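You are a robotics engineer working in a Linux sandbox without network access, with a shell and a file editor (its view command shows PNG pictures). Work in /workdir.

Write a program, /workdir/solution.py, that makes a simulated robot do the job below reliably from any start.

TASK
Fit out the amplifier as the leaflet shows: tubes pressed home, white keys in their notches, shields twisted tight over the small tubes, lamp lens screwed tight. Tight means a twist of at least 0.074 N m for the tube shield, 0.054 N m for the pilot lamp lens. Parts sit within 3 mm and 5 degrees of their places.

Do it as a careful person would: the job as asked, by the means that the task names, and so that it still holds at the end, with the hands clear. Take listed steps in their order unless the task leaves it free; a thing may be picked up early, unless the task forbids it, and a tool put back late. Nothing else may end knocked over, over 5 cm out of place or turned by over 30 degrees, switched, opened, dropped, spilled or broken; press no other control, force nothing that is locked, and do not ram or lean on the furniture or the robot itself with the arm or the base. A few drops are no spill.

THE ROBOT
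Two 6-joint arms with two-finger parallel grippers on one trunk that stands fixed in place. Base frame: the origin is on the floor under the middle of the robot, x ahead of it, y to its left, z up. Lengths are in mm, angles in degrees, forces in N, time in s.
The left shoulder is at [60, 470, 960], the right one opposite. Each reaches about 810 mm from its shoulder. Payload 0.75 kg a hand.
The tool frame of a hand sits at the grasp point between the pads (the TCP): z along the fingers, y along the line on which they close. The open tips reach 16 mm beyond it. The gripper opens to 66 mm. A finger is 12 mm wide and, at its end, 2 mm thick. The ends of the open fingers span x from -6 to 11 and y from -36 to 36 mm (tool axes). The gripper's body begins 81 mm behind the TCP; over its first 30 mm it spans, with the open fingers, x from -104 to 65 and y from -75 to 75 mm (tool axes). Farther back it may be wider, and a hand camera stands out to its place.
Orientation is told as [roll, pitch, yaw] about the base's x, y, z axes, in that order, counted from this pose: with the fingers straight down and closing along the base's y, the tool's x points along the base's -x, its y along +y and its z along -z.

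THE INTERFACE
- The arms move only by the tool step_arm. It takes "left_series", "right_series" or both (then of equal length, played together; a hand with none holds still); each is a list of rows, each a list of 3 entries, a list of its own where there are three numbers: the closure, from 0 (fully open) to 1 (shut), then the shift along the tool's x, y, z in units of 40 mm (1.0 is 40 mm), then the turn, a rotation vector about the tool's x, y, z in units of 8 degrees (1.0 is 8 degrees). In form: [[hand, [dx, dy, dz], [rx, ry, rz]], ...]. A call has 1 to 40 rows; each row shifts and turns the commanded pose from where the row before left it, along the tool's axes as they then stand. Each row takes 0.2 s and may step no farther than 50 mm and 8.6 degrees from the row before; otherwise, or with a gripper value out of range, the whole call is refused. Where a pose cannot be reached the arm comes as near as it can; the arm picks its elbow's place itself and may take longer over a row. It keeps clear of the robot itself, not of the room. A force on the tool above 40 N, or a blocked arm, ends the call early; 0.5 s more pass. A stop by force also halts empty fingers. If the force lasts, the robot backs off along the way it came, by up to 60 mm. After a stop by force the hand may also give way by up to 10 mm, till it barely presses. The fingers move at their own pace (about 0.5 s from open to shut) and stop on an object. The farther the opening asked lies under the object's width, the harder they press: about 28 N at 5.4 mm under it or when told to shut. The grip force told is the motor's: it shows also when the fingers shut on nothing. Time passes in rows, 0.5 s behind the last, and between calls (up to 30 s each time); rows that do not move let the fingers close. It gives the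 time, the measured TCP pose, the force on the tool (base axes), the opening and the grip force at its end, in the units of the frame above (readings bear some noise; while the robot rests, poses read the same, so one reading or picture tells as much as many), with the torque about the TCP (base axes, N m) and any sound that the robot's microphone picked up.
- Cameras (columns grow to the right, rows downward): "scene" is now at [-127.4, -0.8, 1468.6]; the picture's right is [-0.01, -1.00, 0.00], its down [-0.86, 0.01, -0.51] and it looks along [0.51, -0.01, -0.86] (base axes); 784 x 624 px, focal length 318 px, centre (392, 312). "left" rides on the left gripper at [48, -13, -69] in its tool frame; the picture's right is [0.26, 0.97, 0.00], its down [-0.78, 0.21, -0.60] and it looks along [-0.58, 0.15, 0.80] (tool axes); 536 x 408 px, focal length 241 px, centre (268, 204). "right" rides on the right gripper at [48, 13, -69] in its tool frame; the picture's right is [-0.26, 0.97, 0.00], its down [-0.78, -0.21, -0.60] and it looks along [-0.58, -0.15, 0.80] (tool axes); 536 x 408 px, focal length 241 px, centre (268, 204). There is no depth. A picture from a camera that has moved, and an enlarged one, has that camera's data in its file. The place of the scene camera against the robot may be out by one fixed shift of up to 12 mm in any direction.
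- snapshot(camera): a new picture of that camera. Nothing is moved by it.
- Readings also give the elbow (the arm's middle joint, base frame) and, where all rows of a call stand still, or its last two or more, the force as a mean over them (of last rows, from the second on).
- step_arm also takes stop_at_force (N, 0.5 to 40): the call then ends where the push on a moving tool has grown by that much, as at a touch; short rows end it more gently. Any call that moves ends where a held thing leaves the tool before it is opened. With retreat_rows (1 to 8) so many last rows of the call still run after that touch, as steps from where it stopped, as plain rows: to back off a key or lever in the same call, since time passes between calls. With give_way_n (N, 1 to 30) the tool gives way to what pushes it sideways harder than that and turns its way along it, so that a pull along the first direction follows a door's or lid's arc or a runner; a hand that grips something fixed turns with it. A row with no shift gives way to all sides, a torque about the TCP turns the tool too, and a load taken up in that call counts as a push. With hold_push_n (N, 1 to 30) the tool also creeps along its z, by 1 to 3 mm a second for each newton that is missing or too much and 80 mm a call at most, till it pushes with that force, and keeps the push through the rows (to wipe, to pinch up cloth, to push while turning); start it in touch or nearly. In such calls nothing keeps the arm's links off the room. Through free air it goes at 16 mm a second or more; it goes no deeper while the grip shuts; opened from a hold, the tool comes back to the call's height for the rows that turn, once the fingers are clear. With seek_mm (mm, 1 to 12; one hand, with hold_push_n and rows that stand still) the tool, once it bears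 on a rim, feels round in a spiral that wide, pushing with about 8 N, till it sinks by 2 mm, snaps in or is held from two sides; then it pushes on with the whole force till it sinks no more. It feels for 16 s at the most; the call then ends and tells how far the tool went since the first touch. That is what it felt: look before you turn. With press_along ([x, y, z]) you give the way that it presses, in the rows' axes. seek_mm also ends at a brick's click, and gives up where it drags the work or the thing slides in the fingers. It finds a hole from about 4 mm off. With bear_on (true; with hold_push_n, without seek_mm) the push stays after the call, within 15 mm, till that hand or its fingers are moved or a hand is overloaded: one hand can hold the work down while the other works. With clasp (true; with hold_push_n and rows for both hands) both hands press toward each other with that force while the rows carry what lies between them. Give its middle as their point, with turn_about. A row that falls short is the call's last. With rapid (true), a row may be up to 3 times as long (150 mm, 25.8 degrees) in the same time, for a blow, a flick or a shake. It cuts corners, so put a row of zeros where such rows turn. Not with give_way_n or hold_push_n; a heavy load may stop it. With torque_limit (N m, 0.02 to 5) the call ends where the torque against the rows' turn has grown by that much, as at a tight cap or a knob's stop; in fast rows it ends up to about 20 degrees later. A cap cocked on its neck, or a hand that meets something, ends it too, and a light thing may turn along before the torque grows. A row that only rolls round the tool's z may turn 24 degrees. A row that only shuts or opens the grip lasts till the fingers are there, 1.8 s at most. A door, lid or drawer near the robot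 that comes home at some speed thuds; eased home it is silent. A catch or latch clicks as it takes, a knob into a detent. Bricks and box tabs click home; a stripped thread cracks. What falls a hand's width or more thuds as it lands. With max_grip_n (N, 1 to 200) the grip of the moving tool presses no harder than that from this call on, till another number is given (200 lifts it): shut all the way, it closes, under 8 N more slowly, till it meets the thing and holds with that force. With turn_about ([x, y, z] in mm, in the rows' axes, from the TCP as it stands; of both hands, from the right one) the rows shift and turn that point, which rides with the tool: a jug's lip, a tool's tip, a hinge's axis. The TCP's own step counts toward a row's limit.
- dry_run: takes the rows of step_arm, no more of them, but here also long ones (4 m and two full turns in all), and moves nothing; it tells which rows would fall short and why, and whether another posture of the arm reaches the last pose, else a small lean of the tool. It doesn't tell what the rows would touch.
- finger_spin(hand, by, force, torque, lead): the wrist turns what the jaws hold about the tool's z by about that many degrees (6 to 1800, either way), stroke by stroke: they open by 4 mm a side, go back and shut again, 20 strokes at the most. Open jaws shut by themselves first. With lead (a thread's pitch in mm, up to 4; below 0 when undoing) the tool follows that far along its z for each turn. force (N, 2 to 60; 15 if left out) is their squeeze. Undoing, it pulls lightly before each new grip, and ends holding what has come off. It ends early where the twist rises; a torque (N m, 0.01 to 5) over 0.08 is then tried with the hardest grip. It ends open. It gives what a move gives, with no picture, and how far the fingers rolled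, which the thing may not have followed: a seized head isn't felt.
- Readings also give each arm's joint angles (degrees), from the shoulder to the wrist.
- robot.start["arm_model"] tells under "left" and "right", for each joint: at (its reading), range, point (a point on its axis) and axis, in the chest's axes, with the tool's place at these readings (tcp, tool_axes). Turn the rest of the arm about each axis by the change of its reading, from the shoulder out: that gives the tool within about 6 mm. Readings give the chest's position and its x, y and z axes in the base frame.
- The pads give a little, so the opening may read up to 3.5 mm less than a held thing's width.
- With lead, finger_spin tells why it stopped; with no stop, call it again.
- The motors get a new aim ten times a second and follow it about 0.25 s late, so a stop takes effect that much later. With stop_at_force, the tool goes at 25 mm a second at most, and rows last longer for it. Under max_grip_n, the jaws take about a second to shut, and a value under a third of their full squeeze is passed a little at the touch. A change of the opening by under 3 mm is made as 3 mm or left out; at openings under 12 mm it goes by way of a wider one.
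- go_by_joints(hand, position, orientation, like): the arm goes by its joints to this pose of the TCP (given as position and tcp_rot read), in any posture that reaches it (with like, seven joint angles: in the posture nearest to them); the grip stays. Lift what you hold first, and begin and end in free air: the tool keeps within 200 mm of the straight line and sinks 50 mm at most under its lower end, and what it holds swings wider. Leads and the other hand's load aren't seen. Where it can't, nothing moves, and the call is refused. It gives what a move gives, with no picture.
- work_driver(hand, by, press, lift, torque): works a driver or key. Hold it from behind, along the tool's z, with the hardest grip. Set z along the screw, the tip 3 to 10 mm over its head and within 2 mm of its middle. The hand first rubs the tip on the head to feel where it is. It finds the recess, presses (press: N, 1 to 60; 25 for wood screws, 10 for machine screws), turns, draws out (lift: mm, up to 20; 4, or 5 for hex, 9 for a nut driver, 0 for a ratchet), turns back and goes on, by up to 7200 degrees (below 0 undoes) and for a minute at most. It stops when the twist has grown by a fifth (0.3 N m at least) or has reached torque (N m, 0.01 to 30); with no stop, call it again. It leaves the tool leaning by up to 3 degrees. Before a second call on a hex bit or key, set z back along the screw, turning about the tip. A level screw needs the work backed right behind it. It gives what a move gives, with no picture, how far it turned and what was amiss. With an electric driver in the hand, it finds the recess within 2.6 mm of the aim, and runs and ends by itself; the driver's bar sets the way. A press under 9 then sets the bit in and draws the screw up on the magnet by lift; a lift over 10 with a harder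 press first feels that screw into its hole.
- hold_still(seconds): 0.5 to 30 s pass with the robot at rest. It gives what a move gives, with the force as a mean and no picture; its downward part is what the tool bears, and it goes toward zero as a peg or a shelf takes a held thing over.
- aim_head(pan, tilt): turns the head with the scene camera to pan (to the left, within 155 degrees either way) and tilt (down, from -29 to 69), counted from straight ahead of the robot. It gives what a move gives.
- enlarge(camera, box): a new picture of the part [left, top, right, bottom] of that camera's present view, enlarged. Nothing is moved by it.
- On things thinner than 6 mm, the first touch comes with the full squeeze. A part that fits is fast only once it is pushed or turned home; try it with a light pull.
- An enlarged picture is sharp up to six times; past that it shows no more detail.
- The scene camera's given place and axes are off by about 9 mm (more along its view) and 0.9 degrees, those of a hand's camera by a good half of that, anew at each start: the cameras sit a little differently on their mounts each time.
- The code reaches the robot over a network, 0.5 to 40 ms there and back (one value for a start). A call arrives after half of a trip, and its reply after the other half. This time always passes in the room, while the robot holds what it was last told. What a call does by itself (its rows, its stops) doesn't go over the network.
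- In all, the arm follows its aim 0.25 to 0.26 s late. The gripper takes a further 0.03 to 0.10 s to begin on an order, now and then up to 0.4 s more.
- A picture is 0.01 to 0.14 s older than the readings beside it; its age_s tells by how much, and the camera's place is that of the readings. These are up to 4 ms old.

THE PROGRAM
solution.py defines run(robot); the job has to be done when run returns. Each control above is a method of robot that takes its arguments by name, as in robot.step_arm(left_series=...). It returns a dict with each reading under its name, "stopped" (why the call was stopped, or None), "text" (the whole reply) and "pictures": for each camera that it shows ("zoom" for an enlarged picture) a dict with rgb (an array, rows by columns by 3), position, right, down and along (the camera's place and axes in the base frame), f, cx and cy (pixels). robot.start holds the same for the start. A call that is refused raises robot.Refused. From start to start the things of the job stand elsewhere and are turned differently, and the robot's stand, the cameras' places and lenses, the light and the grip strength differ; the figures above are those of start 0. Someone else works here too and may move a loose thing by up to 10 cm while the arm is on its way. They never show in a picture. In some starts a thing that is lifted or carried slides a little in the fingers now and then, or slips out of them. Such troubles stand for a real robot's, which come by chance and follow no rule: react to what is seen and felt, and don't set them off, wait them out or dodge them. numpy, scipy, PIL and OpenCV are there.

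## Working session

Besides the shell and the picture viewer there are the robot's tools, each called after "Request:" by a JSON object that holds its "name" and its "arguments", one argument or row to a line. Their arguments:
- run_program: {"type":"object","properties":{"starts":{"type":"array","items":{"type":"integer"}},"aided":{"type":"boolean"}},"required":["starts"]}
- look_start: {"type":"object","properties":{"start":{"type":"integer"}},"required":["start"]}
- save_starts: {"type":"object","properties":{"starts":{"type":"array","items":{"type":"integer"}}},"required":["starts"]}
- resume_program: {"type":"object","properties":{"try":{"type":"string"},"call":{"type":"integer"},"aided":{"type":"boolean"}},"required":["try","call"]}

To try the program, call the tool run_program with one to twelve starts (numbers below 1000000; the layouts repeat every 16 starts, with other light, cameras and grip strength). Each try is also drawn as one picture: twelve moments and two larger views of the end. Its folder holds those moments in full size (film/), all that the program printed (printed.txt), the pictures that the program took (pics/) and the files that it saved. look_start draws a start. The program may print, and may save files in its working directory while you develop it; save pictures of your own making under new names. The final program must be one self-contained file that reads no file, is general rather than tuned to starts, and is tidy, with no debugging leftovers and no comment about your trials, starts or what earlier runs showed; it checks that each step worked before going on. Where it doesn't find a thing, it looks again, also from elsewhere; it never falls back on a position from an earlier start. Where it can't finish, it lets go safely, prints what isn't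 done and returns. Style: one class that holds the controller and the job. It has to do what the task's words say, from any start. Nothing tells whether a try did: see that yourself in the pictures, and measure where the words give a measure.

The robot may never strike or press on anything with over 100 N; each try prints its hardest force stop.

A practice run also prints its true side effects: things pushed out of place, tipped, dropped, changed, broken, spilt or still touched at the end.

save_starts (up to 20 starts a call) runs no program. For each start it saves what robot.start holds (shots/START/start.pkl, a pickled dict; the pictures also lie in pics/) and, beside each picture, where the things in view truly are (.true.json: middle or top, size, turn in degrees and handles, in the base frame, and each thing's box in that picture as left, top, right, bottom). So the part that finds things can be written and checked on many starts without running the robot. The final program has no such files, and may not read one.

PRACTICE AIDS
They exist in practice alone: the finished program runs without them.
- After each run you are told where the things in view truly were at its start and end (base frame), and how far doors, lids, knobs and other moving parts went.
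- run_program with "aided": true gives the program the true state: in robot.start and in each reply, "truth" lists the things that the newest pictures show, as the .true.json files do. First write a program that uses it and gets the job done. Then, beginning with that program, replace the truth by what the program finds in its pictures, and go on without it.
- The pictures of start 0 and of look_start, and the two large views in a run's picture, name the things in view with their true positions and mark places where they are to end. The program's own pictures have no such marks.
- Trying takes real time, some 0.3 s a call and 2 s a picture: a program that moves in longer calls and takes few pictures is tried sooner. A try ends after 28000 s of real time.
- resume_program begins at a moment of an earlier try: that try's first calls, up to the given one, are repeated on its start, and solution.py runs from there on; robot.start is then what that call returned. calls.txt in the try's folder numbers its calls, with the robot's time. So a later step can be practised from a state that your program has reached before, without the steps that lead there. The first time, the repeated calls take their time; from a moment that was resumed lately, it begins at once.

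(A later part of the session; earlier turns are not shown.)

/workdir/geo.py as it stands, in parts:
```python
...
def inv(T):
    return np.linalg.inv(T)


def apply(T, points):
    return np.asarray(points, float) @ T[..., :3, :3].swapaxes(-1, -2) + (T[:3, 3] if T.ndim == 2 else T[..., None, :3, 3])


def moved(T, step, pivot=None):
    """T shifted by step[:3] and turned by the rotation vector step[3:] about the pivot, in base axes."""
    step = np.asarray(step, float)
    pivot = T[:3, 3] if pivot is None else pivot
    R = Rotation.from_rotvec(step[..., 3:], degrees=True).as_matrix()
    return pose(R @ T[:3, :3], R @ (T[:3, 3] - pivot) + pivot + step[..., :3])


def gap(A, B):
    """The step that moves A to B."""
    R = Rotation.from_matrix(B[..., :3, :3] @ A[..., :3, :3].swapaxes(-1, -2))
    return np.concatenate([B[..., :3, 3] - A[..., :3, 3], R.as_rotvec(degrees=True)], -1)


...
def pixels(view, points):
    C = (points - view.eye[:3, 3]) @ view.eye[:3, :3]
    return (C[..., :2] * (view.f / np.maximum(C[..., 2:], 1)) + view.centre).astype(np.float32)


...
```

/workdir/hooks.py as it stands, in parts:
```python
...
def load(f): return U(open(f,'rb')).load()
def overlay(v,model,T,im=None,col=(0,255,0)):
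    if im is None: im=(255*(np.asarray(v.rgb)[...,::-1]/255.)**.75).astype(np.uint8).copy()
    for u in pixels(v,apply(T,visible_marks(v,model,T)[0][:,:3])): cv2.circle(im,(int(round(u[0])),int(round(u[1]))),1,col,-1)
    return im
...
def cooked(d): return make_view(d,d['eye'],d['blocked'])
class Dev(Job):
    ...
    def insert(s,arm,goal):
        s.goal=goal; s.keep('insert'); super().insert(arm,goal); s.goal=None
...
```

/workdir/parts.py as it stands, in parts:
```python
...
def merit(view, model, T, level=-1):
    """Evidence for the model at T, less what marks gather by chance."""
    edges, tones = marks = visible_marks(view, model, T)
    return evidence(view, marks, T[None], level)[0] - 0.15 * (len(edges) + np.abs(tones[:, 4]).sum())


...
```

Request:
{"name": "resume_program", "arguments": {
  "try": "032_start25",
  "call": 576,
  "aided": true
}}

```text
start 25: the program crashed; ended at 810 s after 65 calls; force stops 0; side effects: amp jewel on the floor; picture: runs/035_start25/film.png
truly, at the start (base frame, mm): amplifier chassis middle [520.0, -15.0, 801.0], turned -90.0 degrees; power tube middle [524.0, 380.0, 793.0], turned -48.0 degrees; power tube middle [527.0, 313.0, 793.0], turned -143.0 degrees; rectifier tube middle [530.0, 241.0, 787.0], turned -63.0 degrees; small glass tube middle [390.0, 288.0, 750.0], turned -23.0 degrees; small glass tube middle [468.0, 309.0, 779.0], turned -88.0 degrees; small glass tube middle [418.0, 412.0, 750.0], turned 79.0 degrees; tube shield middle [591.0, -253.0, 753.0], turned -15.0 degrees; tube shield middle [478.0, -283.0, 763.0], turned 79.0 degrees; tube shield middle [443.0, -355.0, 762.0], turned -57.0 degrees; pilot lamp lens middle [487.0, -374.0, 758.0], turned 33.0 degrees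; tube holder middle [500.0, 310.0, 749.0], turned -88.0 degrees; shield board middle [505.0, -305.0, 744.0], turned -90.0 degrees
truly, at the end (base frame, mm): amplifier chassis middle [520.0, -15.0, 801.0], turned -90.0 degrees; power tube middle [556.0, -15.0, 841.0], turned -91.0 degrees; power tube middle [556.0, 43.0, 841.0], turned -90.0 degrees; rectifier tube middle [556.0, -73.0, 835.0], turned -90.0 degrees; small glass tube middle [480.0, 30.0, 824.0], turned -15.0 degrees; small glass tube middle [480.0, -40.0, 824.0], turned -159.0 degrees; tube shield middle [591.0, -253.0, 753.0], turned -15.0 degrees; tube shield middle [478.0, -283.0, 763.0], turned 79.0 degrees; tube shield middle [480.0, 100.0, 827.0], turned 134.0 degrees; pilot lamp lens middle [366.0, -367.0, 766.0], turned -6.0 degrees; shield board middle [505.0, -305.0, 744.0], turned -90.0 degrees; yellow patch lead middle [641.0, -360.0, 748.0]; amplifier leaflet middle [771.0, -5.0, 873.0], turned -84.0 degrees; black cable mat middle [680.0, -385.0, 742.0], turned -90.0 degrees; green patch lead middle [719.0, -360.0, 748.0]; yellow plug middle [621.0, -466.0, 751.0], turned 0.0 degrees
ow lies on the row's line, as far along as the tool got [([483.0, -124.0, 823.0], 42.0, 1)]
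(-1.5, 0) [-2.3 -1.4  7.2] [1.1 2.2 0.9] [([478.0, -128.0, 823.0], 2.0, 3)] [([480.0, -125.0, 811.0], 2.0, 0)] 10  the right tool went since the first touch: [-1.1, -0.2, -3.8] / stopped in row 2 (right hand): it sank and bears again,
   free 7.9 24.3 None [([490.0, -121.0, 835.0], 34.0, 1)]
(0, -1.5) [-0.8 -2.9  7.6] [ 2.3  3.4 -0.4] [([478.0, -131.0, 823.0], -6.0, 4)] [([480.0, -125.0, 811.0], -4.0, 1)] 13  the right tool went since the first touch: [-2.1, 2.6, -4.7] / stopped in row 2 (right hand): it sank and bears again, 
   free 2.2 11.4 stopped in row 4 (right hand): the force on the tool changed by as much as was asked; the commanded pose now lies on the row's line, as far along as the tool got [([482.0, -123.0, 823.0], 29.0, 1)]
Traceback (most recent call last):
  File "solution.py", line 6, in run
    over(j,A,goal,e); a=off(j,A,goal); t0=tr(j,A)
    ~~~~^^^^^^^^^^^^
  File "/workdir/bench.py", line 9, in over
    j.swing(A,true_joints(A.side,raised(goal@A.grasp,30),A.error)); j.glide(A,raised(goal@A.grasp,18))
                                                                    ~~~~~~~^^^^^^^^^^^^^^^^^^^^^^^^^^^
  File "/workdir/job.py", line 148, in glide
    return self.follow(arm, moved(start, np.outer(np.arange(1, n + 1) / n, step)), **options)
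           ~~~~~~~~~~~^^^^^^^^^^^^^^^^^^^^^^^^^^^^^^^^^^^^^^^^^^^^^^^^^^^^^^^^^^^^^^^^^^^^^^^
  File "/workdir/hooks.py", line 78, in follow
    q0=s.joints(arm); L=arm.leads.copy(); r=super().follow(arm,poses,push,**kw); q=s.joints(arm)
                                            ~~~~~~~~~~~~~~^^^^^^^^^^^^^^^^^^^^^
  File "/workdir/job.py", line 139, in follow
    stopped = self.send(arm, aims + [aims[-1]] + [rest] * (not push), **options)
  File "/workdir/hooks.py", line 69, in send
    def send(s,arm,aims,**kw): s.aims=aims; return super().send(arm,aims,**kw)
                                                   ~~~~~~~~~~~~^^^^^^^^^^^^^^^
  File "/workdir/job.py", line 124, in send
    self.check_hold(arm)
    ~~~~~~~~~~~~~~~^^^^^
  File "/workdir/job.py", line 186, in check_hold
    raise Trouble(f"the {part.kind.name} slipped out of the fingers")
job.Trouble: the lens slipped out of the fingers
```

```bash
cd /workdir && grep -v '^$' runs/035_start25/printed.txt | cut -c1-260 | head -30
```

```text
(1.5, 0) [ 0.9 -0.5  8.4] [0.6 0.8 2.6] [([481.0, -126.0, 820.0], 33.0, 3)] [([480.0, -125.0, 811.0], 34.0, 0)] 16  the right tool went since the first touch: [-6.0, -1.9, -5.0] / stopped in row 2 (right hand): it sank and bears again,
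   free 5.3 14.1 stopped in row 4 (right hand): the force on the tool changed by as much as was asked; the commanded pose now lies on the row's line, as far along as the tool got [([483.0, -123.0, 823.0], 63.0, 1)]
(0, 1.5) [-0.3  1.1  8.6] [1.  1.4 1.2] [([479.0, -125.0, 822.0], 23.0, 3)] [([480.0, -125.0, 811.0], 19.0, 0)] 17  the right tool went since the first touch: [-3.9, -3.1, -5.2] / stopped in row 2 (right hand): it sank and bears again,
   free 3.9 13.8 stopped in row 5 (right hand): the force on the tool changed by as much as was asked; the commanded pose now lies on the row's line, as far along as the tool got [([483.0, -124.0, 823.0], 42.0, 1)]
(-1.5, 0) [-2.3 -1.4  7.2] [1.1 2.2 0.9] [([478.0, -128.0, 823.0], 2.0, 3)] [([480.0, -125.0, 811.0], 2.0, 0)] 10  the right tool went since the first touch: [-1.1, -0.2, -3.8] / stopped in row 2 (right hand): it sank and bears again,
   free 7.9 24.3 None [([490.0, -121.0, 835.0], 34.0, 1)]
(0, -1.5) [-0.8 -2.9  7.6] [ 2.3  3.4 -0.4] [([478.0, -131.0, 823.0], -6.0, 4)] [([480.0, -125.0, 811.0], -4.0, 1)] 13  the right tool went since the first touch: [-2.1, 2.6, -4.7] / stopped in row 2 (right hand): it sank and bears again, 
   free 2.2 11.4 stopped in row 4 (right hand): the force on the tool changed by as much as was asked; the commanded pose now lies on the row's line, as far along as the tool got [([482.0, -123.0, 823.0], 29.0, 1)]
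Traceback (most recent call last):
  File "solution.py", line 6, in run
    over(j,A,goal,e); a=off(j,A,goal); t0=tr(j,A)
    ~~~~^^^^^^^^^^^^
  File "/workdir/bench.py", line 9, in over
    j.swing(A,true_joints(A.side,raised(goal@A.grasp,30),A.error)); j.glide(A,raised(goal@A.grasp,18))
                                                                    ~~~~~~~^^^^^^^^^^^^^^^^^^^^^^^^^^^
  File "/workdir/job.py", line 148, in glide
    return self.follow(arm, moved(start, np.outer(np.arange(1, n + 1) / n, step)), **options)
           ~~~~~~~~~~~^^^^^^^^^^^^^^^^^^^^^^^^^^^^^^^^^^^^^^^^^^^^^^^^^^^^^^^^^^^^^^^^^^^^^^^
  File "/workdir/hooks.py", line 78, in follow
    q0=s.joints(arm); L=arm.leads.copy(); r=super().follow(arm,poses,push,**kw); q=s.joints(arm)
                                            ~~~~~~~~~~~~~~^^^^^^^^^^^^^^^^^^^^^
  File "/workdir/job.py", line 139, in follow
    stopped = self.send(arm, aims + [aims[-1]] + [rest] * (not push), **options)
  File "/workdir/hooks.py", line 69, in send
    def send(s,arm,aims,**kw): s.aims=aims; return super().send(arm,aims,**kw)
                                                   ~~~~~~~~~~~~^^^^^^^^^^^^^^^
```

```bash
cd /workdir && grep -v '^$' runs/024_start25/printed.txt | cut -c1-170 | sed -n 1,400p | grep -v "follow\|STATE" | head -150 | tail -128; ls runs/024_start25/hold_*.pkl | wc -l
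```

```text
[88] inspect [516. 300. 793.] power tube m0.46 135 [517.4 300.2 792. ] tilt0  key 126 True | true-est [-2.   1.5  1. ] tilt 0/0 key0
[99] inspect [513. 369. 793.] power tube m0.50 157 [515.1 370.4 792.5] tilt0  key -139 True | true-est [-2.1 -1.6  0.5] tilt 0/0 key0
[107] inspect [520. 231. 787.] rectifier m0.55 160 [519.4 230.2 786.2] tilt0  key 0 False | true-est [-1.8 -0.5  0.8] tilt 0/0 key-153
[117] inspect [407. 401. 751.] small tube m0.39 93 [408.2 401.9 750.1] tilt89  | true-est [-0.9  0.  -0.1] tilt 90/89
[126] inspect [456. 298. 779.] small tube m0.46 91 [457.3 298.5 779.1] tilt0  | true-est [-1.  -0.1 -0.1] tilt 0/0
[134] inspect [377. 277. 751.] small tube m0.39 91 [378.3 278.  750. ] tilt90  | true-est [-0.3  0.1 -0. ] tilt 90/90
[134] take power tube left cost 1/2 beta30 camv slack14 -> seat
[147]   took F[ 4.7 -0.7  0.3] M[-0.01, 0.12, -0.05] w27.2 g32.8 [-0.   0.1 -1.9 -0.2  0.1 -0.2]
[153]   hold m0.36/258 m0.71/65 [-0.   0.6  0.   0.3 -0.1  0.2] | true-est [-2.1 -0.2  0.9] tilt 1/1 key-0
[153]   learn left m0.69 n262 [0.4 0.  0.  0.  0.  0.1]
[154]    p0 [-0.4 -0.9 17.7  0.2  0.1 -0.2] F[-2.   1.2 -1.9] M[-0.05, -0.16, 0.0] w27.2 g32.6
[155]   hold m0.36/257 m0.68/64 [ 0.  -0.1 -0.1  0.   0.1 -0.8] | true-est [-2.7  0.2  1. ] tilt 0/0 key1
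[155]   learn left m0.64 n271 [ 0.1 -0.2  0.2  0.1  0.1  0.1]
[156]    p0 [ 0.3  0.9 11.   0.3  0.1  0. ] F[ 3.1 -2.2 -1.3] M[0.05, 0.05, -0.01] w27.2 g32.8
[157]    p0 [-0.8  1.  11.1  0.4  0.1 -0.1] F[-4.4  3.9 -1.6] M[-0.13, -0.1, -0.01] w27.2 g32.1
[158]    p0 [ 0.5 -0.1 16.4  0.1 -0.1  0.1] F[ 5.6 -4.1 -0.4] M[0.09, 0.13, -0.07] w27.2 g32.8
[159]    p0 [-0.6  0.1 15.3  0.2  0.1  0.1] F[-5.3  4.5 -1.8] M[-0.12, -0.09, 0.01] w27.2 g32.7
[160]    p0 [-0.6 -0.5 16.9  0.1  0.1  0. ] F[-3.5  2.1  0.3] M[0.04, -0.03, 0.03] w27.2 g32.8
[161]    p0 [-0.2  1.1 11.5  0.2  0.1 -0. ] F[-3.4  3.5 -1.7] M[-0.08, -0.08, 0.04] w27.2 g32.9
[162]    p0 [ 0.6 -1.   4.2 -0.3 -0.  -0.2] F[-4.2  5.1 -1.1] M[-0.09, -0.1, 0.01] w27.2 g33.1
[163]   heard: snap
[163]    p8 [ 1.3 -0.7 -0.6 -0.6  0.1 -0.2] F[-2.   2.4 13.6] M[0.18, -0.42, 0.3] w27.2 g33.3
[164]    p0 [ 0.8 -0.6 -0.5 -0.5  0.2 -0.4] F[-6.1  3.5 -7.4] M[0.09, -0.52, 0.23] w27.2 g32.8
[166] take power tube left cost 1/3 beta50 camv slack14 -> seat
[179]   took F[ 0.5 -1.  -1.3] M[-0.04, 0.05, 0.03] w27.2 g33.4 [ 0.4 -0.1  1.3 -0.5 -0.   0.1]
[185]   hold m0.34/251 m0.47/61 [ 1.2  1.2 -0.2  1.2 -0.1  2. ] | true-est [-3.1  0.4  2.1] tilt 1/1 key-0
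[185]   learn left m0.00 n0 None
[186]    p0 [-0.8 -0.9 17.4 -0.1  0.1  0.1] F[ 0.7 -1.2 -0.9] M[0.05, 0.03, 0.1] w27.2 g33.0
[187]   hold m0.30/250 m0.50/61 [-0.6  0.3  0.3  0.1  0.4  0.7] | true-est [-2.9 -0.4  1.9] tilt 0/1 key-1
[187]   learn left m0.67 n79 None
[188]    p0 [ 0.9 -0.  15.4 -0.   0.3  0.1] F[-3.3  4.9 -0.4] M[-0.06, -0.07, -0.12] w27.2 g33.2
[189]    p0 [ 0.9 -0.8 15.6 -0.1 -0.1  0.1] F[-1.4  3.  -1.5] M[-0.08, -0.01, -0.07] w27.2 g33.0
[190]    p0 [ 0.6 -2.3 18.2 -0.3  0.1 -0.1] F[-3.3  4.8 -0.2] M[-0.09, -0.03, -0.08] w27.2 g32.9
[191]    p0 [ 0.4 -1.6 15.3 -0.2  0.  -0.2] F[-2.8  4.2 -1.5] M[-0.06, -0.05, -0.12] w27.2 g33.0
[192]    p0 [ 0.5 -0.1 15.6 -0.   0.   0.2] F[ 0.6 -0.9 -0.3] M[0.12, 0.06, 0.16] w27.2 g33.1
[193]    p0 [-1.6 -0.4 10.5 -0.   0.3 -0.2] F[-2.9  4.4 -0.7] M[-0.07, -0.04, -0.15] w27.2 g33.2
[194]    p0 [ 0.6  0.  -0.2 -0.  -0.2 -0.2] F[ 2.6 -2.8  2. ] M[-0.04, -0.04, -0.04] w27.2 g33.3
[195]   heard: snap
[195]    p8 [ 2.4  0.4 -1.1 -0.1 -0.8 -0.7] F[ 4.1 -7.2 14.2] M[0.28, 0.16, 0.3] w27.0 g33.1
[196]    p0 [ 2.   0.2 -1.3  0.  -0.7 -0.8] F[ 0.9 -3.9 -1.2] M[0.21, 0.2, 0.04] w27.0 g33.0
[198] take rectifier left cost 0/14 beta10 camv slack14 -> stand
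[213]   took F[ 2.9 -1.7 -1.4] M[0.03, 0.06, 0.0] w26.9 g32.1 [-0.5 -0.1 -0.5  0.1  0.1  0.2]
[222]   hold m0.33/201 [-0.5  0.5 -0.   0.4  0.2  0. ] | true-est [-0.6 -0.3  1.8] tilt 5/1 key-153
[241] inspect [321.  -1. 779.] rectifier m0.46 125 [316.5  -3.3 778. ] tilt2  key 20 False | true-est [ 0.8  2.1 -0. ] tilt 0/2 key8
[241] take rectifier left cost 0/14 beta10 camv slack14 -> stand
[258]   took F[-2.   2.5 -2.4] M[-0.14, -0.04, 0.02] w27.2 g33.2 [ 0.  -0.   1.6  0.1  0.2  0.2]
[264]   hold m0.33/200 [ 1.1  0.7  0.7  0.6 -0.1 -0. ] | true-est [-3.2 -1.2  0.8] tilt 1/2 key8
[283] inspect [321.  -0. 778.] rectifier m0.51 146 [319.4  -2.1 777.7] tilt0  key -172 True | true-est [-1.2 -0.2  0.3] tilt 0/0 key0
[283] take rectifier right cost 0/2 beta30 camv slack14 -> seat
[298]   took F[-0.2  0.8 -0.3] M[-0.17, 0.1, -0.09] w27.4 g32.7 [-0.6  0.   1.   0.   0.1 -0.2]
[303]   hold m0.35/235 m0.41/75 [ 0.1 -0.1  0.1 -0.4 -0.1  0.3] | true-est [-3.6 -0.6  0.2] tilt 3/1 key-0
[303]   learn right m0.78 n65 None
[304]    p0 [-0.2  0.2 17.   0.   0.2 -0.1] F[-4.9 -4.9 -1.1] M[0.09, -0.1, 0.09] w27.4 g33.4
[305]   hold m0.34/236 m0.52/75 [ 0.   0.  -0.5  0.3 -0.1 -0. ] | true-est [-3.9 -0.   1.1] tilt 1/0 key0
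[305]   learn right m0.53 n140 [ 0.1  0.2  0.1 -0.1 -0.  -0.1]
[306]    p0 [-0.2  0.8 14.5 -0.1  0.   0.2] F[-5.8 -5.2 -1.2] M[0.06, -0.11, 0.08] w27.4 g32.9
[307]    p0 [-0.6 -1.  12.  -0.2  0.3 -0.1] F[-4.  -4.4 -1.6] M[0.09, -0.13, 0.07] w27.4 g33.0
[308]    p0 [-0.2 -0.1 11.3  0.   0.1  0.2] F[ 0.7 -0.4 -2.1] M[0.06, -0.1, 0.09] w27.4 g32.9
[309]    p0 [-0.4  0.4 13.3  0.1  0.2 -0. ] F[0.9 0.9 0.5] M[0.0, -0.01, 0.01] w27.4 g33.4
[310]    p0 [ 1.1 -0.   4.5  0.2 -0.4 -0.1] F[-1.6 -2.3 -1.4] M[0.03, -0.13, 0.02] w27.4 g33.6
[311]   heard: snap
[311]    p8 [ 2.1 -0.3 -0.5  0.1 -0.7  0.1] F[7.  7.5 8.1] M[-0.1, 0.26, -0.14] w27.4 g33.0
[312]    p0 [ 2.2  0.  -0.2  0.2 -0.7  0.2] F[ 0.2 -0.7 -5.9] M[-0.32, -0.04, -0.11] w27.4 g33.0
[314] take small tube left cost 0/0 beta10 camv slack14 -> seat
[330]   took F[ 1.8  0.4 -0.6] M[-0.07, -0.03, -0.02] w19.5 g33.1 [ 0.4 -0.  -1.   0.   0.1  0.1]
[333]   hold m0.29/160 [-0.1 -0.2 -0.2 -0.4 -0.1 -0. ] | true-est [ 0.2 -0.4  0.2] tilt 2/1
[333]   learn left m0.70 n345 [-0.1 -0.1 -0.1 -0.  -0.  -0. ]
[334]    p0 [-0.4 -0.3 12.8  0.1  0.1  0. ] F[-0.3  0.5 -0.2] M[0.06, 0.02, -0.01] w19.5 g33.2
[335]   hold m0.25/161 [ 0.1 -0.1 -0.1 -0.3 -0.2 -0. ] | true-est [0.3 0.3 0.1] tilt 1/0
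[335]   learn left m0.80 n151 [-0.2 -0.   0.2  0.1  0.  -0.1]
[336]    p0 [-0.6 -0.3  9.9  0.   0.  -0.1] F[ 4.1 -3.7  0.1] M[0.13, 0.1, 0.07] w19.5 g33.2
[337]    p0 [-0.6 -0.3  9.5 -0.   0.   0. ] F[ 2.8 -3.  -1.1] M[0.07, 0.01, 0.02] w19.5 g33.1
[338]    p0 [ 0.6 -0.2 11.6  0.  -0.1 -0.2] F[ 3.6 -3.2 -0.3] M[0.18, 0.09, 0.03] w19.5 g32.8
[339]    p0 [-1.5  0.7  6.8  0.   0.2  0.2] F[-3.   2.7 -1.1] M[-0.11, -0.13, -0.06] w19.5 g32.8
[340]    p0 [ 0.2  0.3 10.7  0.1 -0.   0.1] F[ 2.  -2.1  0.7] M[0.11, 0.13, -0.01] w19.5 g33.0
[341]    p0 [-0.4 -0.6  2.1 -0.   0.  -0.1] F[ 1.7 -1.   0.4] M[0.14, 0.16, 0.04] w19.5 g32.8
[342]    p8 [-0.1 -0.3  1.2  0.   0.1 -0.1] F[-2.6  3.4  9.7] M[0.02, 0.12, 0.05] w19.5 g32.8
[343]   heard: snap
[343]    p16 [ 0.   0.2  0.2 -0.2  0.2 -0.2] F[ 2.5 -3.5 22.1] M[0.09, 0.21, 0.02] w19.5 g32.7
[344]    p0 [-0.2 -0.1  0.1 -0.2  0.2 -0.2] F[ 4.  -4.7  4. ] M[0.18, 0.19, 0.03] w19.5 g33.4
[346] take small tube left cost 2/2 beta50 camv slack14 -> seat
[360]   took F[1.8 0.2 0.1] M[-0.03, 0.17, -0.07] w19.0 g33.1 [-0.5  0.   0.5 -0.2 -0.2 -0.2]
[366]   hold m0.33/163 [ 0.1  0.5  0.2  0.6  0.  -0. ] | true-est [-1.   0.   1.2] tilt 2/0
[366]   learn left m0.53 n143 [ 0.1 -0.2  0.4  0.1 -0.1 -0.1]
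[367]    p0 [-1.8 -0.8 12.7 -0.1  0.3  0.1] F[ 0.3  0.1 -0.3] M[0.03, -0.04, 0.03] w19.0 g32.6
[368]   hold m0.30/164 [ 0.3 -0.  -0.2  0.   0.  -0. ] | true-est [-1.6 -0.2  1.3] tilt 1/0
[368]   learn left m0.64 n335 [ 0.2  0.1  1.   0.   0.1 -0. ]
[369]    p0 [-0.1 -1.   9.4 -0.2  0.   0. ] F[-0.2  0.4 -1.1] M[-0.1, -0.02, -0.11] w19.0 g32.9
[370]    p0 [0.1 0.7 8.5 0.  0.3 0.1] F[-0.5  0.2 -0.9] M[0.0, -0.06, -0.02] w19.0 g33.1
[371]    p0 [0.2 0.7 9.6 0.  0.1 0.4] F[-1.9  3.3 -0.6] M[0.04, -0.03, -0.01] w19.0 g32.9
[372]    p0 [-0.8  0.7  8.8  0.2  0.3  0. ] F[-0.3  0.3 -0.6] M[0.04, -0.04, 0.01] w19.0 g32.8
[373]    p0 [ 0.3  0.1  9.5 -0.1 -0.1  0.1] F[-0.3  1.1 -1.4] M[0.07, -0.02, 0.04] w19.0 g33.2
[374]    p0 [ 0.7  0.3  0.8  0.2 -0.1 -0.3] F[0.2 0.8 1. ] M[-0.06, -0.06, -0.09] w19.0 g33.2
[375]    p8 [ 0.9  0.3  0.6  0.1 -0.  -0.3] F[ 0.6  0.4 10. ] M[0.05, -0.04, 0.12] w19.0 g32.5
[376]   heard: snap
[376]    p16 [ 1.8  0.6 -0.4  0.1 -0.2 -0.4] F[ 4.3 -3.9 17.4] M[0.01, -0.08, 0.08] w19.0 g33.5
[377]    p0 [ 1.5  0.1 -0.4  0.1 -0.1 -0.6] F[ 3.3 -0.9  0.1] M[-0.1, 0.16, -0.17] w19.0 g32.8
[379] drag small tube left cost 5 [-19.3   5.2   0. ] from [408.2 401.9 750.1]
[400] inspect [387. 407. 750.] small tube m0.37 84 [399.6 403.1 750.1] tilt90  | true-est [0.7 0.8 0.9] tilt 90/90
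[400] take small tube left cost 6/6 beta50 camv slack9 -> seat
[412]   took F[-1.   0.9 -1.1] M[0.05, 0.04, -0.03] w19.2 g32.8 [ 0.5  0.   0.9 -0.  -0.2 -0. ]
[419]   hold m0.35/168 [ 0.2 -0.3 -0.2 -0.4 -0.2  0. ] | true-est [-1.   0.6  1.3] tilt 3/2
[419]   learn left m0.49 n178 [-0.2  0.   0.3  0.   0.1 -0. ]
[420]    p0 [-3.   0.9 10.8  0.   0.3  0.1] F[-1.8  4.2 -0.9] M[-0.1, -0.02, -0.12] w19.2 g32.8
[421]   hold m0.36/169 [ 0.2  0.  -0.2 -0.6 -0.1 -0. ] | true-est [-1.4  0.   1.2] tilt 1/1
[421]   learn left m0.61 n291 [ 0.1  0.6 -0.3 -0.   0.2 -0. ]
[422]    p0 [ 0.5  0.3 10.6 -0.3  0.1  0.3] F[ 1.5 -3.3 -1.5] M[0.03, 0.05, 0.02] w19.2 g32.7
[423]    p0 [ 0.8  0.2  0.   0.1 -0.1 -0.1] F[ 2.7 -4.3 -1.3] M[0.06, 0.01, 0.07] w19.2 g33.1
[424]    p8 [ 1.   0.1 -0.2  0.2 -0.2 -0.4] F[ 0.3 -0.3 11.1] M[0.06, -0.05, 0.12] w19.2 g33.4
[425]   heard: snap
[425]    p16 [ 1.6  0.2 -1.3  0.  -0.2 -0.2] F[ 1.5 -0.9 17.8] M[-0.05, 0.14, 0.08] w19.2 g33.4
[426]    p0 [ 1.3 -0.2 -1.4  0.1 -0.1 -0.3] F[ 1.3  1.5 -0.5] M[-0.13, 0.01, -0.16] w19.2 g33.2
[447] inspect [ 430. -369.  755.] shield m0.70 168 [ 425.4 -364.6  762.3] tilt89  | true-est [-0.8 -0.7 -0.3] tilt 89/89
[455] inspect [ 458. -292.  764.] shield m0.56 131 [ 461.3 -293.2  762.7] tilt90  | true-est [-1.1 -0.5  0.3] tilt 90/90
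[462] inspect [ 467. -384.  759.] lens m0.51 92 [ 468.4 -384.4  756.9] tilt12  | true-est [-0.1 -0.4  1.1] tilt 0/12
[477] inspect [615. 228. 756.] shield m0.33 55 [617.4 232.1 744.7] tilt81  | true-est [ -43.8 -496.9    8.3] tilt 90/81
[477] take shield right cost 2/5 beta60 camv slack14 -> seat
[492]   took F[ 5.6  1.  -0.1] M[-0.05, 0.05, -0.03] w25.2 g33.0 [ 0.9 -0.  -0.3 -0.   0.2  0.1]
[494] REFUSED go_by_joints it found no way there; nothing moved
[496] REFUSED go_by_joints it found no way there; nothing moved
[498] REFUSED go_by_joints it found no way there; nothing moved
[499] TROUBLE no free way for the arm
14
```

```bash
cd /workdir && cat > thold.py <<'E'
import sys,glob; sys.path.insert(0,'/workdir')
from hooks import *
import geo
fit=geo.fit
def spread(H,T,s):
    S=np.zeros((6,5)); S[:3,:3],S[3:,3],S[3:,4]=H[:3,:3]*[s,0.4,s],H[:3,1]*s*1.5,np.cross(H[:3,1],T[:3,2]); return S
def f2(view,kind,H,T,s): return fit([view],kind,T,spread(H,T,s),H[:3,3])
R=np.random.default_rng(1)
for f in sorted(glob.glob(sys.argv[1])):
    d,kind,H,G=load(f); view=cooked(d); T=H@inv(G); t0=time.time()
    a=f2(view,kind,H,T,0.45); out=f'{f[-12:]} {kind.name[:6]} m{merit(view,kind,a.T):.0f}'
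    rel=lambda P: (np.r_[gap(inv(H)@a.T,inv(H)@P)][[0,1,2,4]])
    for s in (1.5,4):
        b=f2(view,kind,H,T,s); out+=f' | s{s} m{merit(view,kind,b.T):.0f} {rel(b.T)}'
    out+=' ||'
    for k in range(3):
        st=R.normal(size=3)*[4,4,6]; P=H@moved(np.eye(4),[st[0],0,st[1],0,st[2],0])@inv(G)
        c=f2(view,kind,H,P,0.45); b=f2(view,kind,H,P,4); out+=f' m{merit(view,kind,c.T):.0f}>{merit(view,kind,b.T):.0f} e{np.linalg.norm(rel(P)[:3]):.0f}>{np.linalg.norm(rel(b.T)[:3]):.1f};'
    print(out)
E
python thold.py 'runs/02[4-7]*/hold_*.pkl'; python thold.py 'runs/032*/hold_*.pkl'
```

```text
hold_153.pkl power  m56 | s1.5 m57 [-0.   0.  -0.1 -0.1] | s4 m57 [-0.1  0.  -0.1 -0.2] || m35>57 e4>0.1; m9>30 e4>17.8; m29>57 e2>0.1;
hold_155.pkl power  m55 | s1.5 m54 [ 0.1 -0.1  0.1  0.3] | s4 m54 [ 0.2 -0.1  0.1  0.4] || m30>56 e4>0.2; m23>34 e5>19.7; m48>56 e2>0.2;
hold_185.pkl power  m43 | s1.5 m52 [ 0.5 -0.2  0.1  1.4] | s4 m52 [-0.4  0.1  1.5 -0.2] || m41>51 e3>0.9; m37>48 e4>0.8; m5>51 e13>1.2;
hold_187.pkl power  m45 | s1.5 m47 [-0.2  0.  -0.2 -0.5] | s4 m45 [-0.3 -0.  -0.1 -0.8] || m40>44 e2>1.6; m11>42 e7>0.4; m2>47 e11>0.2;
hold_222.pkl rectif m40 | s1.5 m46 [ 0.4 -0.6 -1.8 -0.3] | s4 m45 [ 0.2 -0.3 -1.9 -0.8] || m32>50 e7>3.1; m46>55 e6>6.0; m33>50 e4>2.9;
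hold_264.pkl rectif m37 | s1.5 m43 [-1.6 -1.3  0.4 -1.5] | s4 m47 [-6.6  0.8 -0.2 -8.9] || m40>47 e1>6.6; m27>48 e7>4.8; m34>47 e6>6.8;
hold_303.pkl rectif m56 | s1.5 m58 [-3.6 -1.2  1.9 -6.8] | s4 m55 [-4.6 -1.5  2.9 -8.5] || m19>60 e8>5.6; m46>58 e4>5.3; m59>49 e7>5.6;
hold_305.pkl rectif m57 | s1.5 m54 [-1.3 -1.   0.8 -1.5] | s4 m60 [-2.6 -1.4  0.8 -4.3] || m32>70 e8>0.6; m49>56 e10>4.3; m47>57 e6>4.7;
hold_333.pkl small  m24 | s1.5 m24 [-0.8  0.1  0.2 -1.3] | s4 m26 [-0.7  0.1  0.1 -1. ] || m9>26 e4>0.5; m0>28 e3>0.4; m7>22 e3>0.7;
hold_335.pkl small  m21 | s1.5 m23 [-0.4  0.2  0.8 -0.2] | s4 m19 [ -7.7  -0.7  -1.7 -13.9] || m1>20 e7>8.4; m1>18 e3>7.7; m17>23 e3>0.9;
hold_366.pkl small  m29 | s1.5 m32 [ 0.9 -0.3 -1.6  3. ] | s4 m33 [ 1.  -0.2 -1.6  3.8] || m25>34 e4>1.8; m12>33 e13>1.8; m12>33 e6>1.8;
hold_368.pkl small  m26 | s1.5 m28 [ 0.6 -0.1 -1.2  2.3] | s4 m29 [-0.8 -0.1  1.   3.7] || m16>29 e6>0.9; m23>30 e3>1.2; m5>29 e4>1.3;
hold_419.pkl small  m37 | s1.5 m38 [ 0.7  0.1 -1.1  2.8] | s4 m36 [ 2.  -0.2 -3.   8. ] || m9>37 e5>1.7; m32>37 e4>3.4; m22>37 e3>1.6;
hold_421.pkl small  m35 | s1.5 m31 [ 0.5 -0.1 -1.6  2.4] | s4 m32 [ 0.8 -0.3 -2.2  2.6] || m18>31 e7>3.1; m18>32 e3>2.2; m0>29 e12>0.4;
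hold_498.pkl shield m30 | s1.5 m29 [-0.2 -0.1  0.1 -0.9] | s4 m27 [-0.8 -0.3  2.1 -4.3] || m9>27 e9>2.6; m25>28 e3>2.1; m19>27 e3>2.5;
hold_504.pkl shield m35 | s1.5 m35 [-0.1 -0.1  0.1 -0.7] | s4 m31 [-0.4 -0.4  0.9 -2.6] || m15>35 e7>0.4; m15>36 e4>0.2; m3>35 e5>0.3;
hold_511.pkl shield m31 | s1.5 m31 [ 0.   0.  -0.2  0.1] | s4 m31 [0.  0.  0.  0.1] || m26>31 e2>0.1; m13>31 e6>0.3; m15>29 e2>0.6;
hold_514.pkl shield m29 | s1.5 m30 [ 0.4  0.1 -0.7  1.4] | s4 m31 [ 1.9  1.1 -3.3  3.9] || m22>37 e7>5.4; m13>19 e15>14.6; m14>37 e6>5.3;
hold_574.pkl lens m33 | s1.5 m32 [-2.  -0.2  2.8 -2.6] | s4 m30 [-1.8  0.2  2.6 -3.7] || m17>32 e4>3.3; m19>28 e5>4.5; m23>28 e2>4.3;
hold_576.pkl lens m25 | s1.5 m40 [-0.5 -0.7  1.1 -2.2] | s4 m38 [-0.3 -0.3  0.2 -3.5] || m15>37 e3>1.0; m7>38 e3>0.8; m38>37 e3>0.8;
```

```bash
cd /workdir && python - <<'E'
import sys; sys.path.insert(0,'/workdir')
from hooks import *
ims=[]
for f in ['024_start25/hold_153','024_start25/hold_185','024_start25/hold_303','024_start25/hold_335','024_start25/hold_419','026_start25/hold_511']:
    import glob
    g=glob.glob('runs/*/'+f.split('/')[1]+'.pkl')[0]
    d,kind,H,G=load(g); v=cooked(d); T=H@inv(G)
    uv=pixels(v,apply(T,np.vstack(kind.pieces))); c=np.clip(uv.mean(0),200,v.size-200).astype(int); print(v.size,v.f)
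    im=overlay(v,kind,T); ims.append(cv2.resize(im[max(c[1]-200,0):c[1]+200,c[0]-200:c[0]+200],(520,520),interpolation=cv2.INTER_CUBIC))
cv2.imwrite('tmp/m.png',np.vstack([np.hstack(ims[:3]),np.hstack(ims[3:])]))
E
```

```text
[536 408] 289.0
[536 408] 289.0
[536 408] 289.0
[536 408] 289.1
[536 408] 289.0
[536 408] 289.0
```

View /workdir/tmp/m.png

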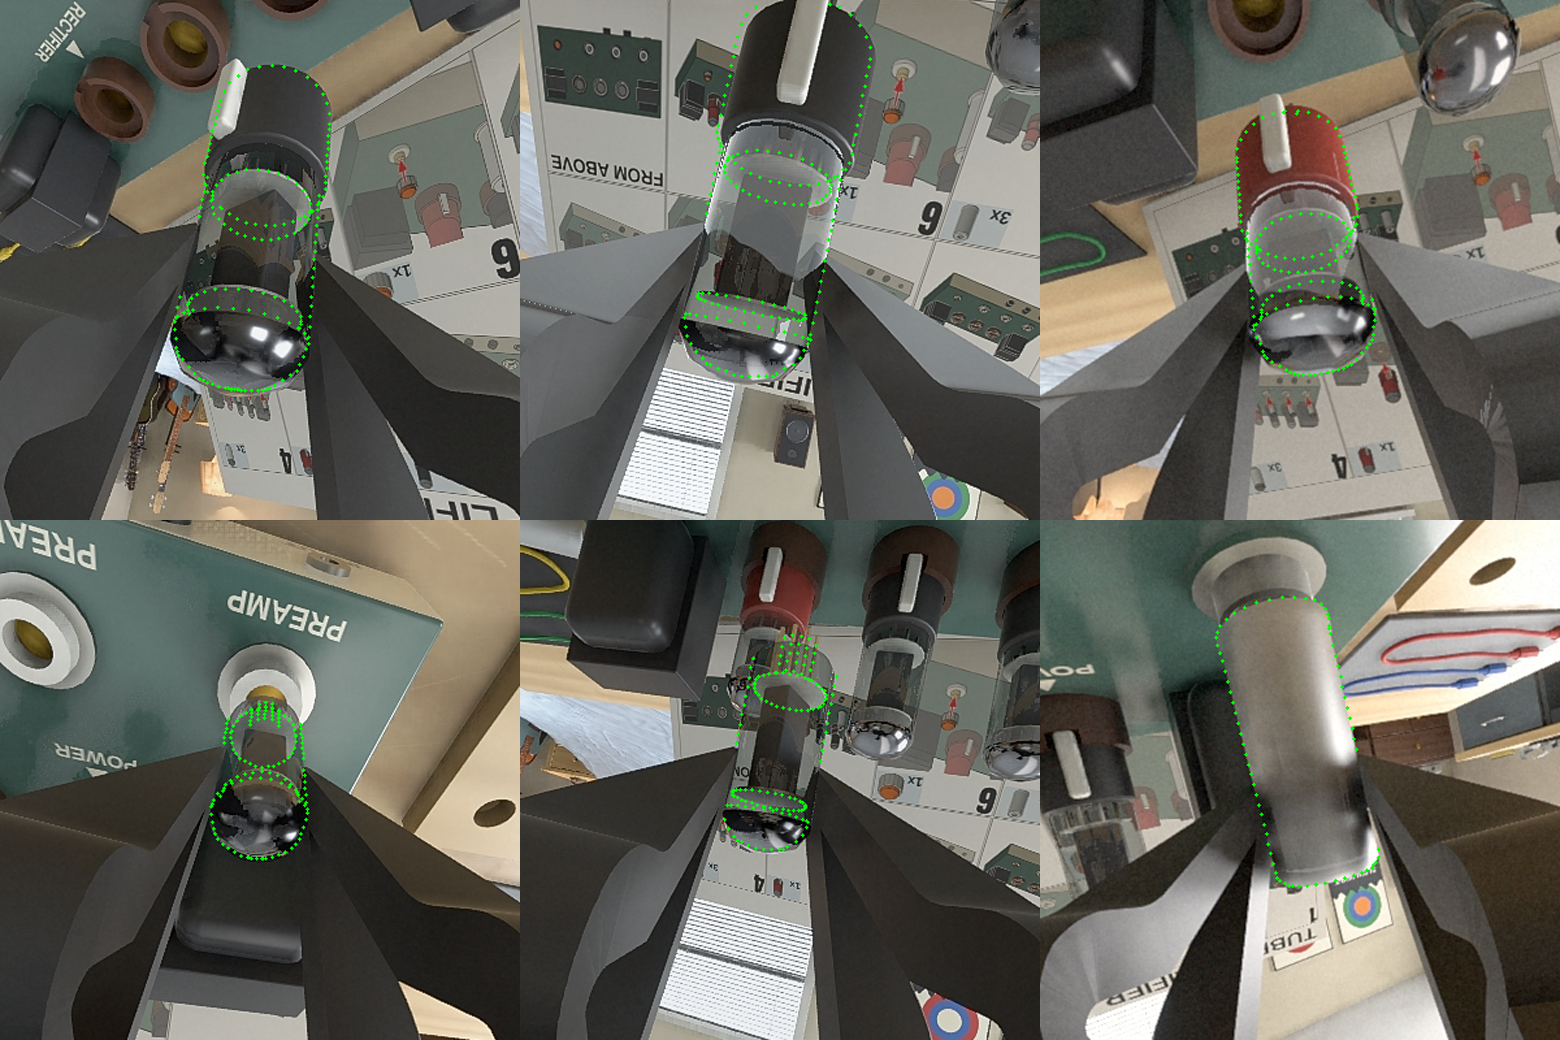

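```bash
cd /workdir && grep -h "heard" runs/*/printed.txt | sed 's/\[[0-9]*\]//' | cut -c1-80 | sort | uniq -c | sort -rn | head; grep -v '^$' runs/026_start25/printed.txt | cut -c1-200 | tail -22; echo; grep -v '^$' runs/027_start25/printed.txt | cut -c1-200 | head -40
```

```text
      8    heard: snap
      1 z8 part [ 0.89  1.58  8.95 -0.12 -0.1  -0.02] F [ 1.2 -3.1 -0.9] M [ 0.02 -0.03 
      1 z8 part [ 0.42  2.47  9.33  0.22  0.13 -0.03] F [-1.7  1.9 -0.4] M [ 0.1  -0.06 
      1 z5 part [-0.49  2.19  6.38 -0.03 -0.07 -0.32] F [0.9 0.5 0.9] M [-0.03 -0.05 -0.
      1 z5 part [ 0.22  1.68  6.11 -0.23  0.26  0.15] F [-1.3  2.9  0. ] M [-0.01  0.   
      1 z4 part [ 0.8 -1.5  7.2 -0.2 -0.3 -0. ] F [-2.8  2.4  0. ] M [-0.08 -0.16  0.02]
      1 z2 part [ 0.7   0.03  5.72 -0.47 -0.25  0.11] F [-0.4  0.   0.4] M [0.01 0.03 0.
      1 z2 part [ 0.29  1.63  5.4  -0.2  -0.15  0.05] F [ 1.9 -2.3 -0.1] M [ 0.02 -0.04 
      1 z0 part [-0.28  0.54  1.4  -0.09 -0.09 -0.11] F [ 0.3 -1.5 -0.9] M [-0.01 -0.11 
      1 z0 part [-0.17  0.76  3.3  -0.46  0.   -0.02] F [ 2.5 -0.4 -0.2] M [-0.13 -0.09 
[498]   hold m0.44/101 [-0.  -0.3  0.3 -0.7 -0.1  0. ] | true-est [ 0.2 -0.3  0.2] tilt 1/1
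[498]   learn right m0.72 n26 None
[504]   hold m0.48/102 [-0.4  0.2 -0.1  0.3  0.1  0. ] | true-est [ 0.3 -0.3  0.3] tilt 1/0
[504]   learn right m0.57 n75 None
[-1.6 -1.4 32.  -0.3  0.4  0.1]
[510]    p0 [-1.  -0.   9.6 -0.1  0.2  0.3] F[-0.7 -2.8 -0.8] M[0.05, 0.03, 0.13] w25.2 g33.5
[511]   hold m0.46/103 [ 0.1  0.1  0.1  0.3 -0.  -0. ] | true-est [0.8 0.  0.2] tilt 0/0
[511]   learn right m0.57 n144 [ 0.5  0.2  0.9  0.1  0.2 -0.1]
[511] STATE over
[512]   stop: step_arm stopped in row 5 (right hand): it sank and bears again, or is held from two sides; the commanded pose is now t
[512]   heard: pop
t: 619.9 / the right tool went since the first touch: [2.8, 2.0, -6.6] / heard: pop / stopped in row 5 (right hand): it sank and bears again, or is held from two sides; the commanded pose is now the m
[ 5.5  4.1  6.3  1.7 -1.6 -0.2] F[-0.4  1.4  0.6] M[0.02, 0.01, 0.04] w25.2 g32.7 | true-est [2.  2.  6.9] tilt 4/0
[514]   hold m0.48/91 [-0.8 -2.   0.9 -2.1  0.3  0. ] | true-est [-2.5 -0.2 -0.3] tilt 4/2
[514]   learn right m0.52 n142 [ 0.   0.1 -0.1 -0.   0.3 -0.1]
[515]   heard: snap
| true-est [1.  1.  6.9] tilt 2/0
| true-est [1.  1.  6.9] tilt 2/0
[518] STATE placed

released 30.2 | true-est [-1.   0.   6.9] tilt 1/0
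3 [ 2.6  2.  -0.1] | true-est [-0.   0.   0.9] tilt 0/0
-3 [ 0.9 -1.6 -1.1] | true-est [-0.   0.   0.9] tilt 0/0
3.5 [ 1.6  2.  -0.1] | true-est [-0.   0.   0.9] tilt 0/0
-3.5 [ 1.  -2.1 -0.3] | true-est [-0.   0.   0.9] tilt 0/0
0 [ 2.1 -0.2 -0.4] | true-est [-0.   0.   0.9] tilt 0/0
| true-est [-0.   0.   0.9] tilt 0/0
[527] STATE placed
left 25 10.000000000000012 [-1.2  0.  48.9]
[542] STATE at stroke
before (-135.0, [480.0, 100.0, 828.0], 0)
F[-2.4  1.9 -0.5] M[-0.04, 0.0, 0.01] w25.8 g15.9
[545]   stop: step_arm stopped in row 21 (left hand): the torque grew by the amount asked; the commanded pose is now the measured one
turned [  0.7   1.4  -0.8  -0.2   0.4 -92.8] F[ 3.6 -3.9  6.5] M[0.09, 0.15, -0.1] w25.8 g16.5 (134.0, [480.0, 100.0, 827.0], 0)
before (134.0, [480.0, 100.0, 827.0], 0)
F[-3.4  4.7  2.8] M[0.08, -0.03, -0.02] w25.8 g15.0
[551]   stop: step_arm stopped in row 8 (left hand): the torque grew by the amount asked; the commanded pose is now the measured one
turned [  9.7  -0.   12.6  -1.   -2.5 -35.3] F[-1.2  1.3 -0.1] M[-0.04, -0.11, -0.06] w24.1 g14.6 (135.0, [480.0, 100.0, 827.0], 0)
before (134.0, [480.0, 100.0, 827.0], 0)
F[ 1.3 -1.7  0. ] M[0.28, 0.0, -0.03] w25.8 g16.2
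[557]   stop: step_arm stopped in row 2 (left hand): the torque grew by the amount asked; the commanded pose is now the measured one
turned [-0.5 -0.1  8.1 -0.4 -0.3 -1.5] F[-4.2  3.9 -0.5] M[-0.09, -0.17, -0.15] w25.8 g16.1 (136.0, [480.0, 100.0, 827.0], 0)
before (136.0, [480.0, 100.0, 827.0], 0)
F[-7.   6.   0.4] M[0.18, -0.03, -0.09] w25.8 g15.6
[563]   stop: step_arm stopped in row 3 (left hand): the torque grew by the amount asked; the commanded pose is now the measured one
turned [ 0.6  0.4  9.5 -0.4 -0.1 -2.7] F[-4.4  4.3  0. ] M[-0.13, -0.15, -0.17] w25.9 g16.0 (135.0, [480.0, 100.0, 827.0], 0)
```

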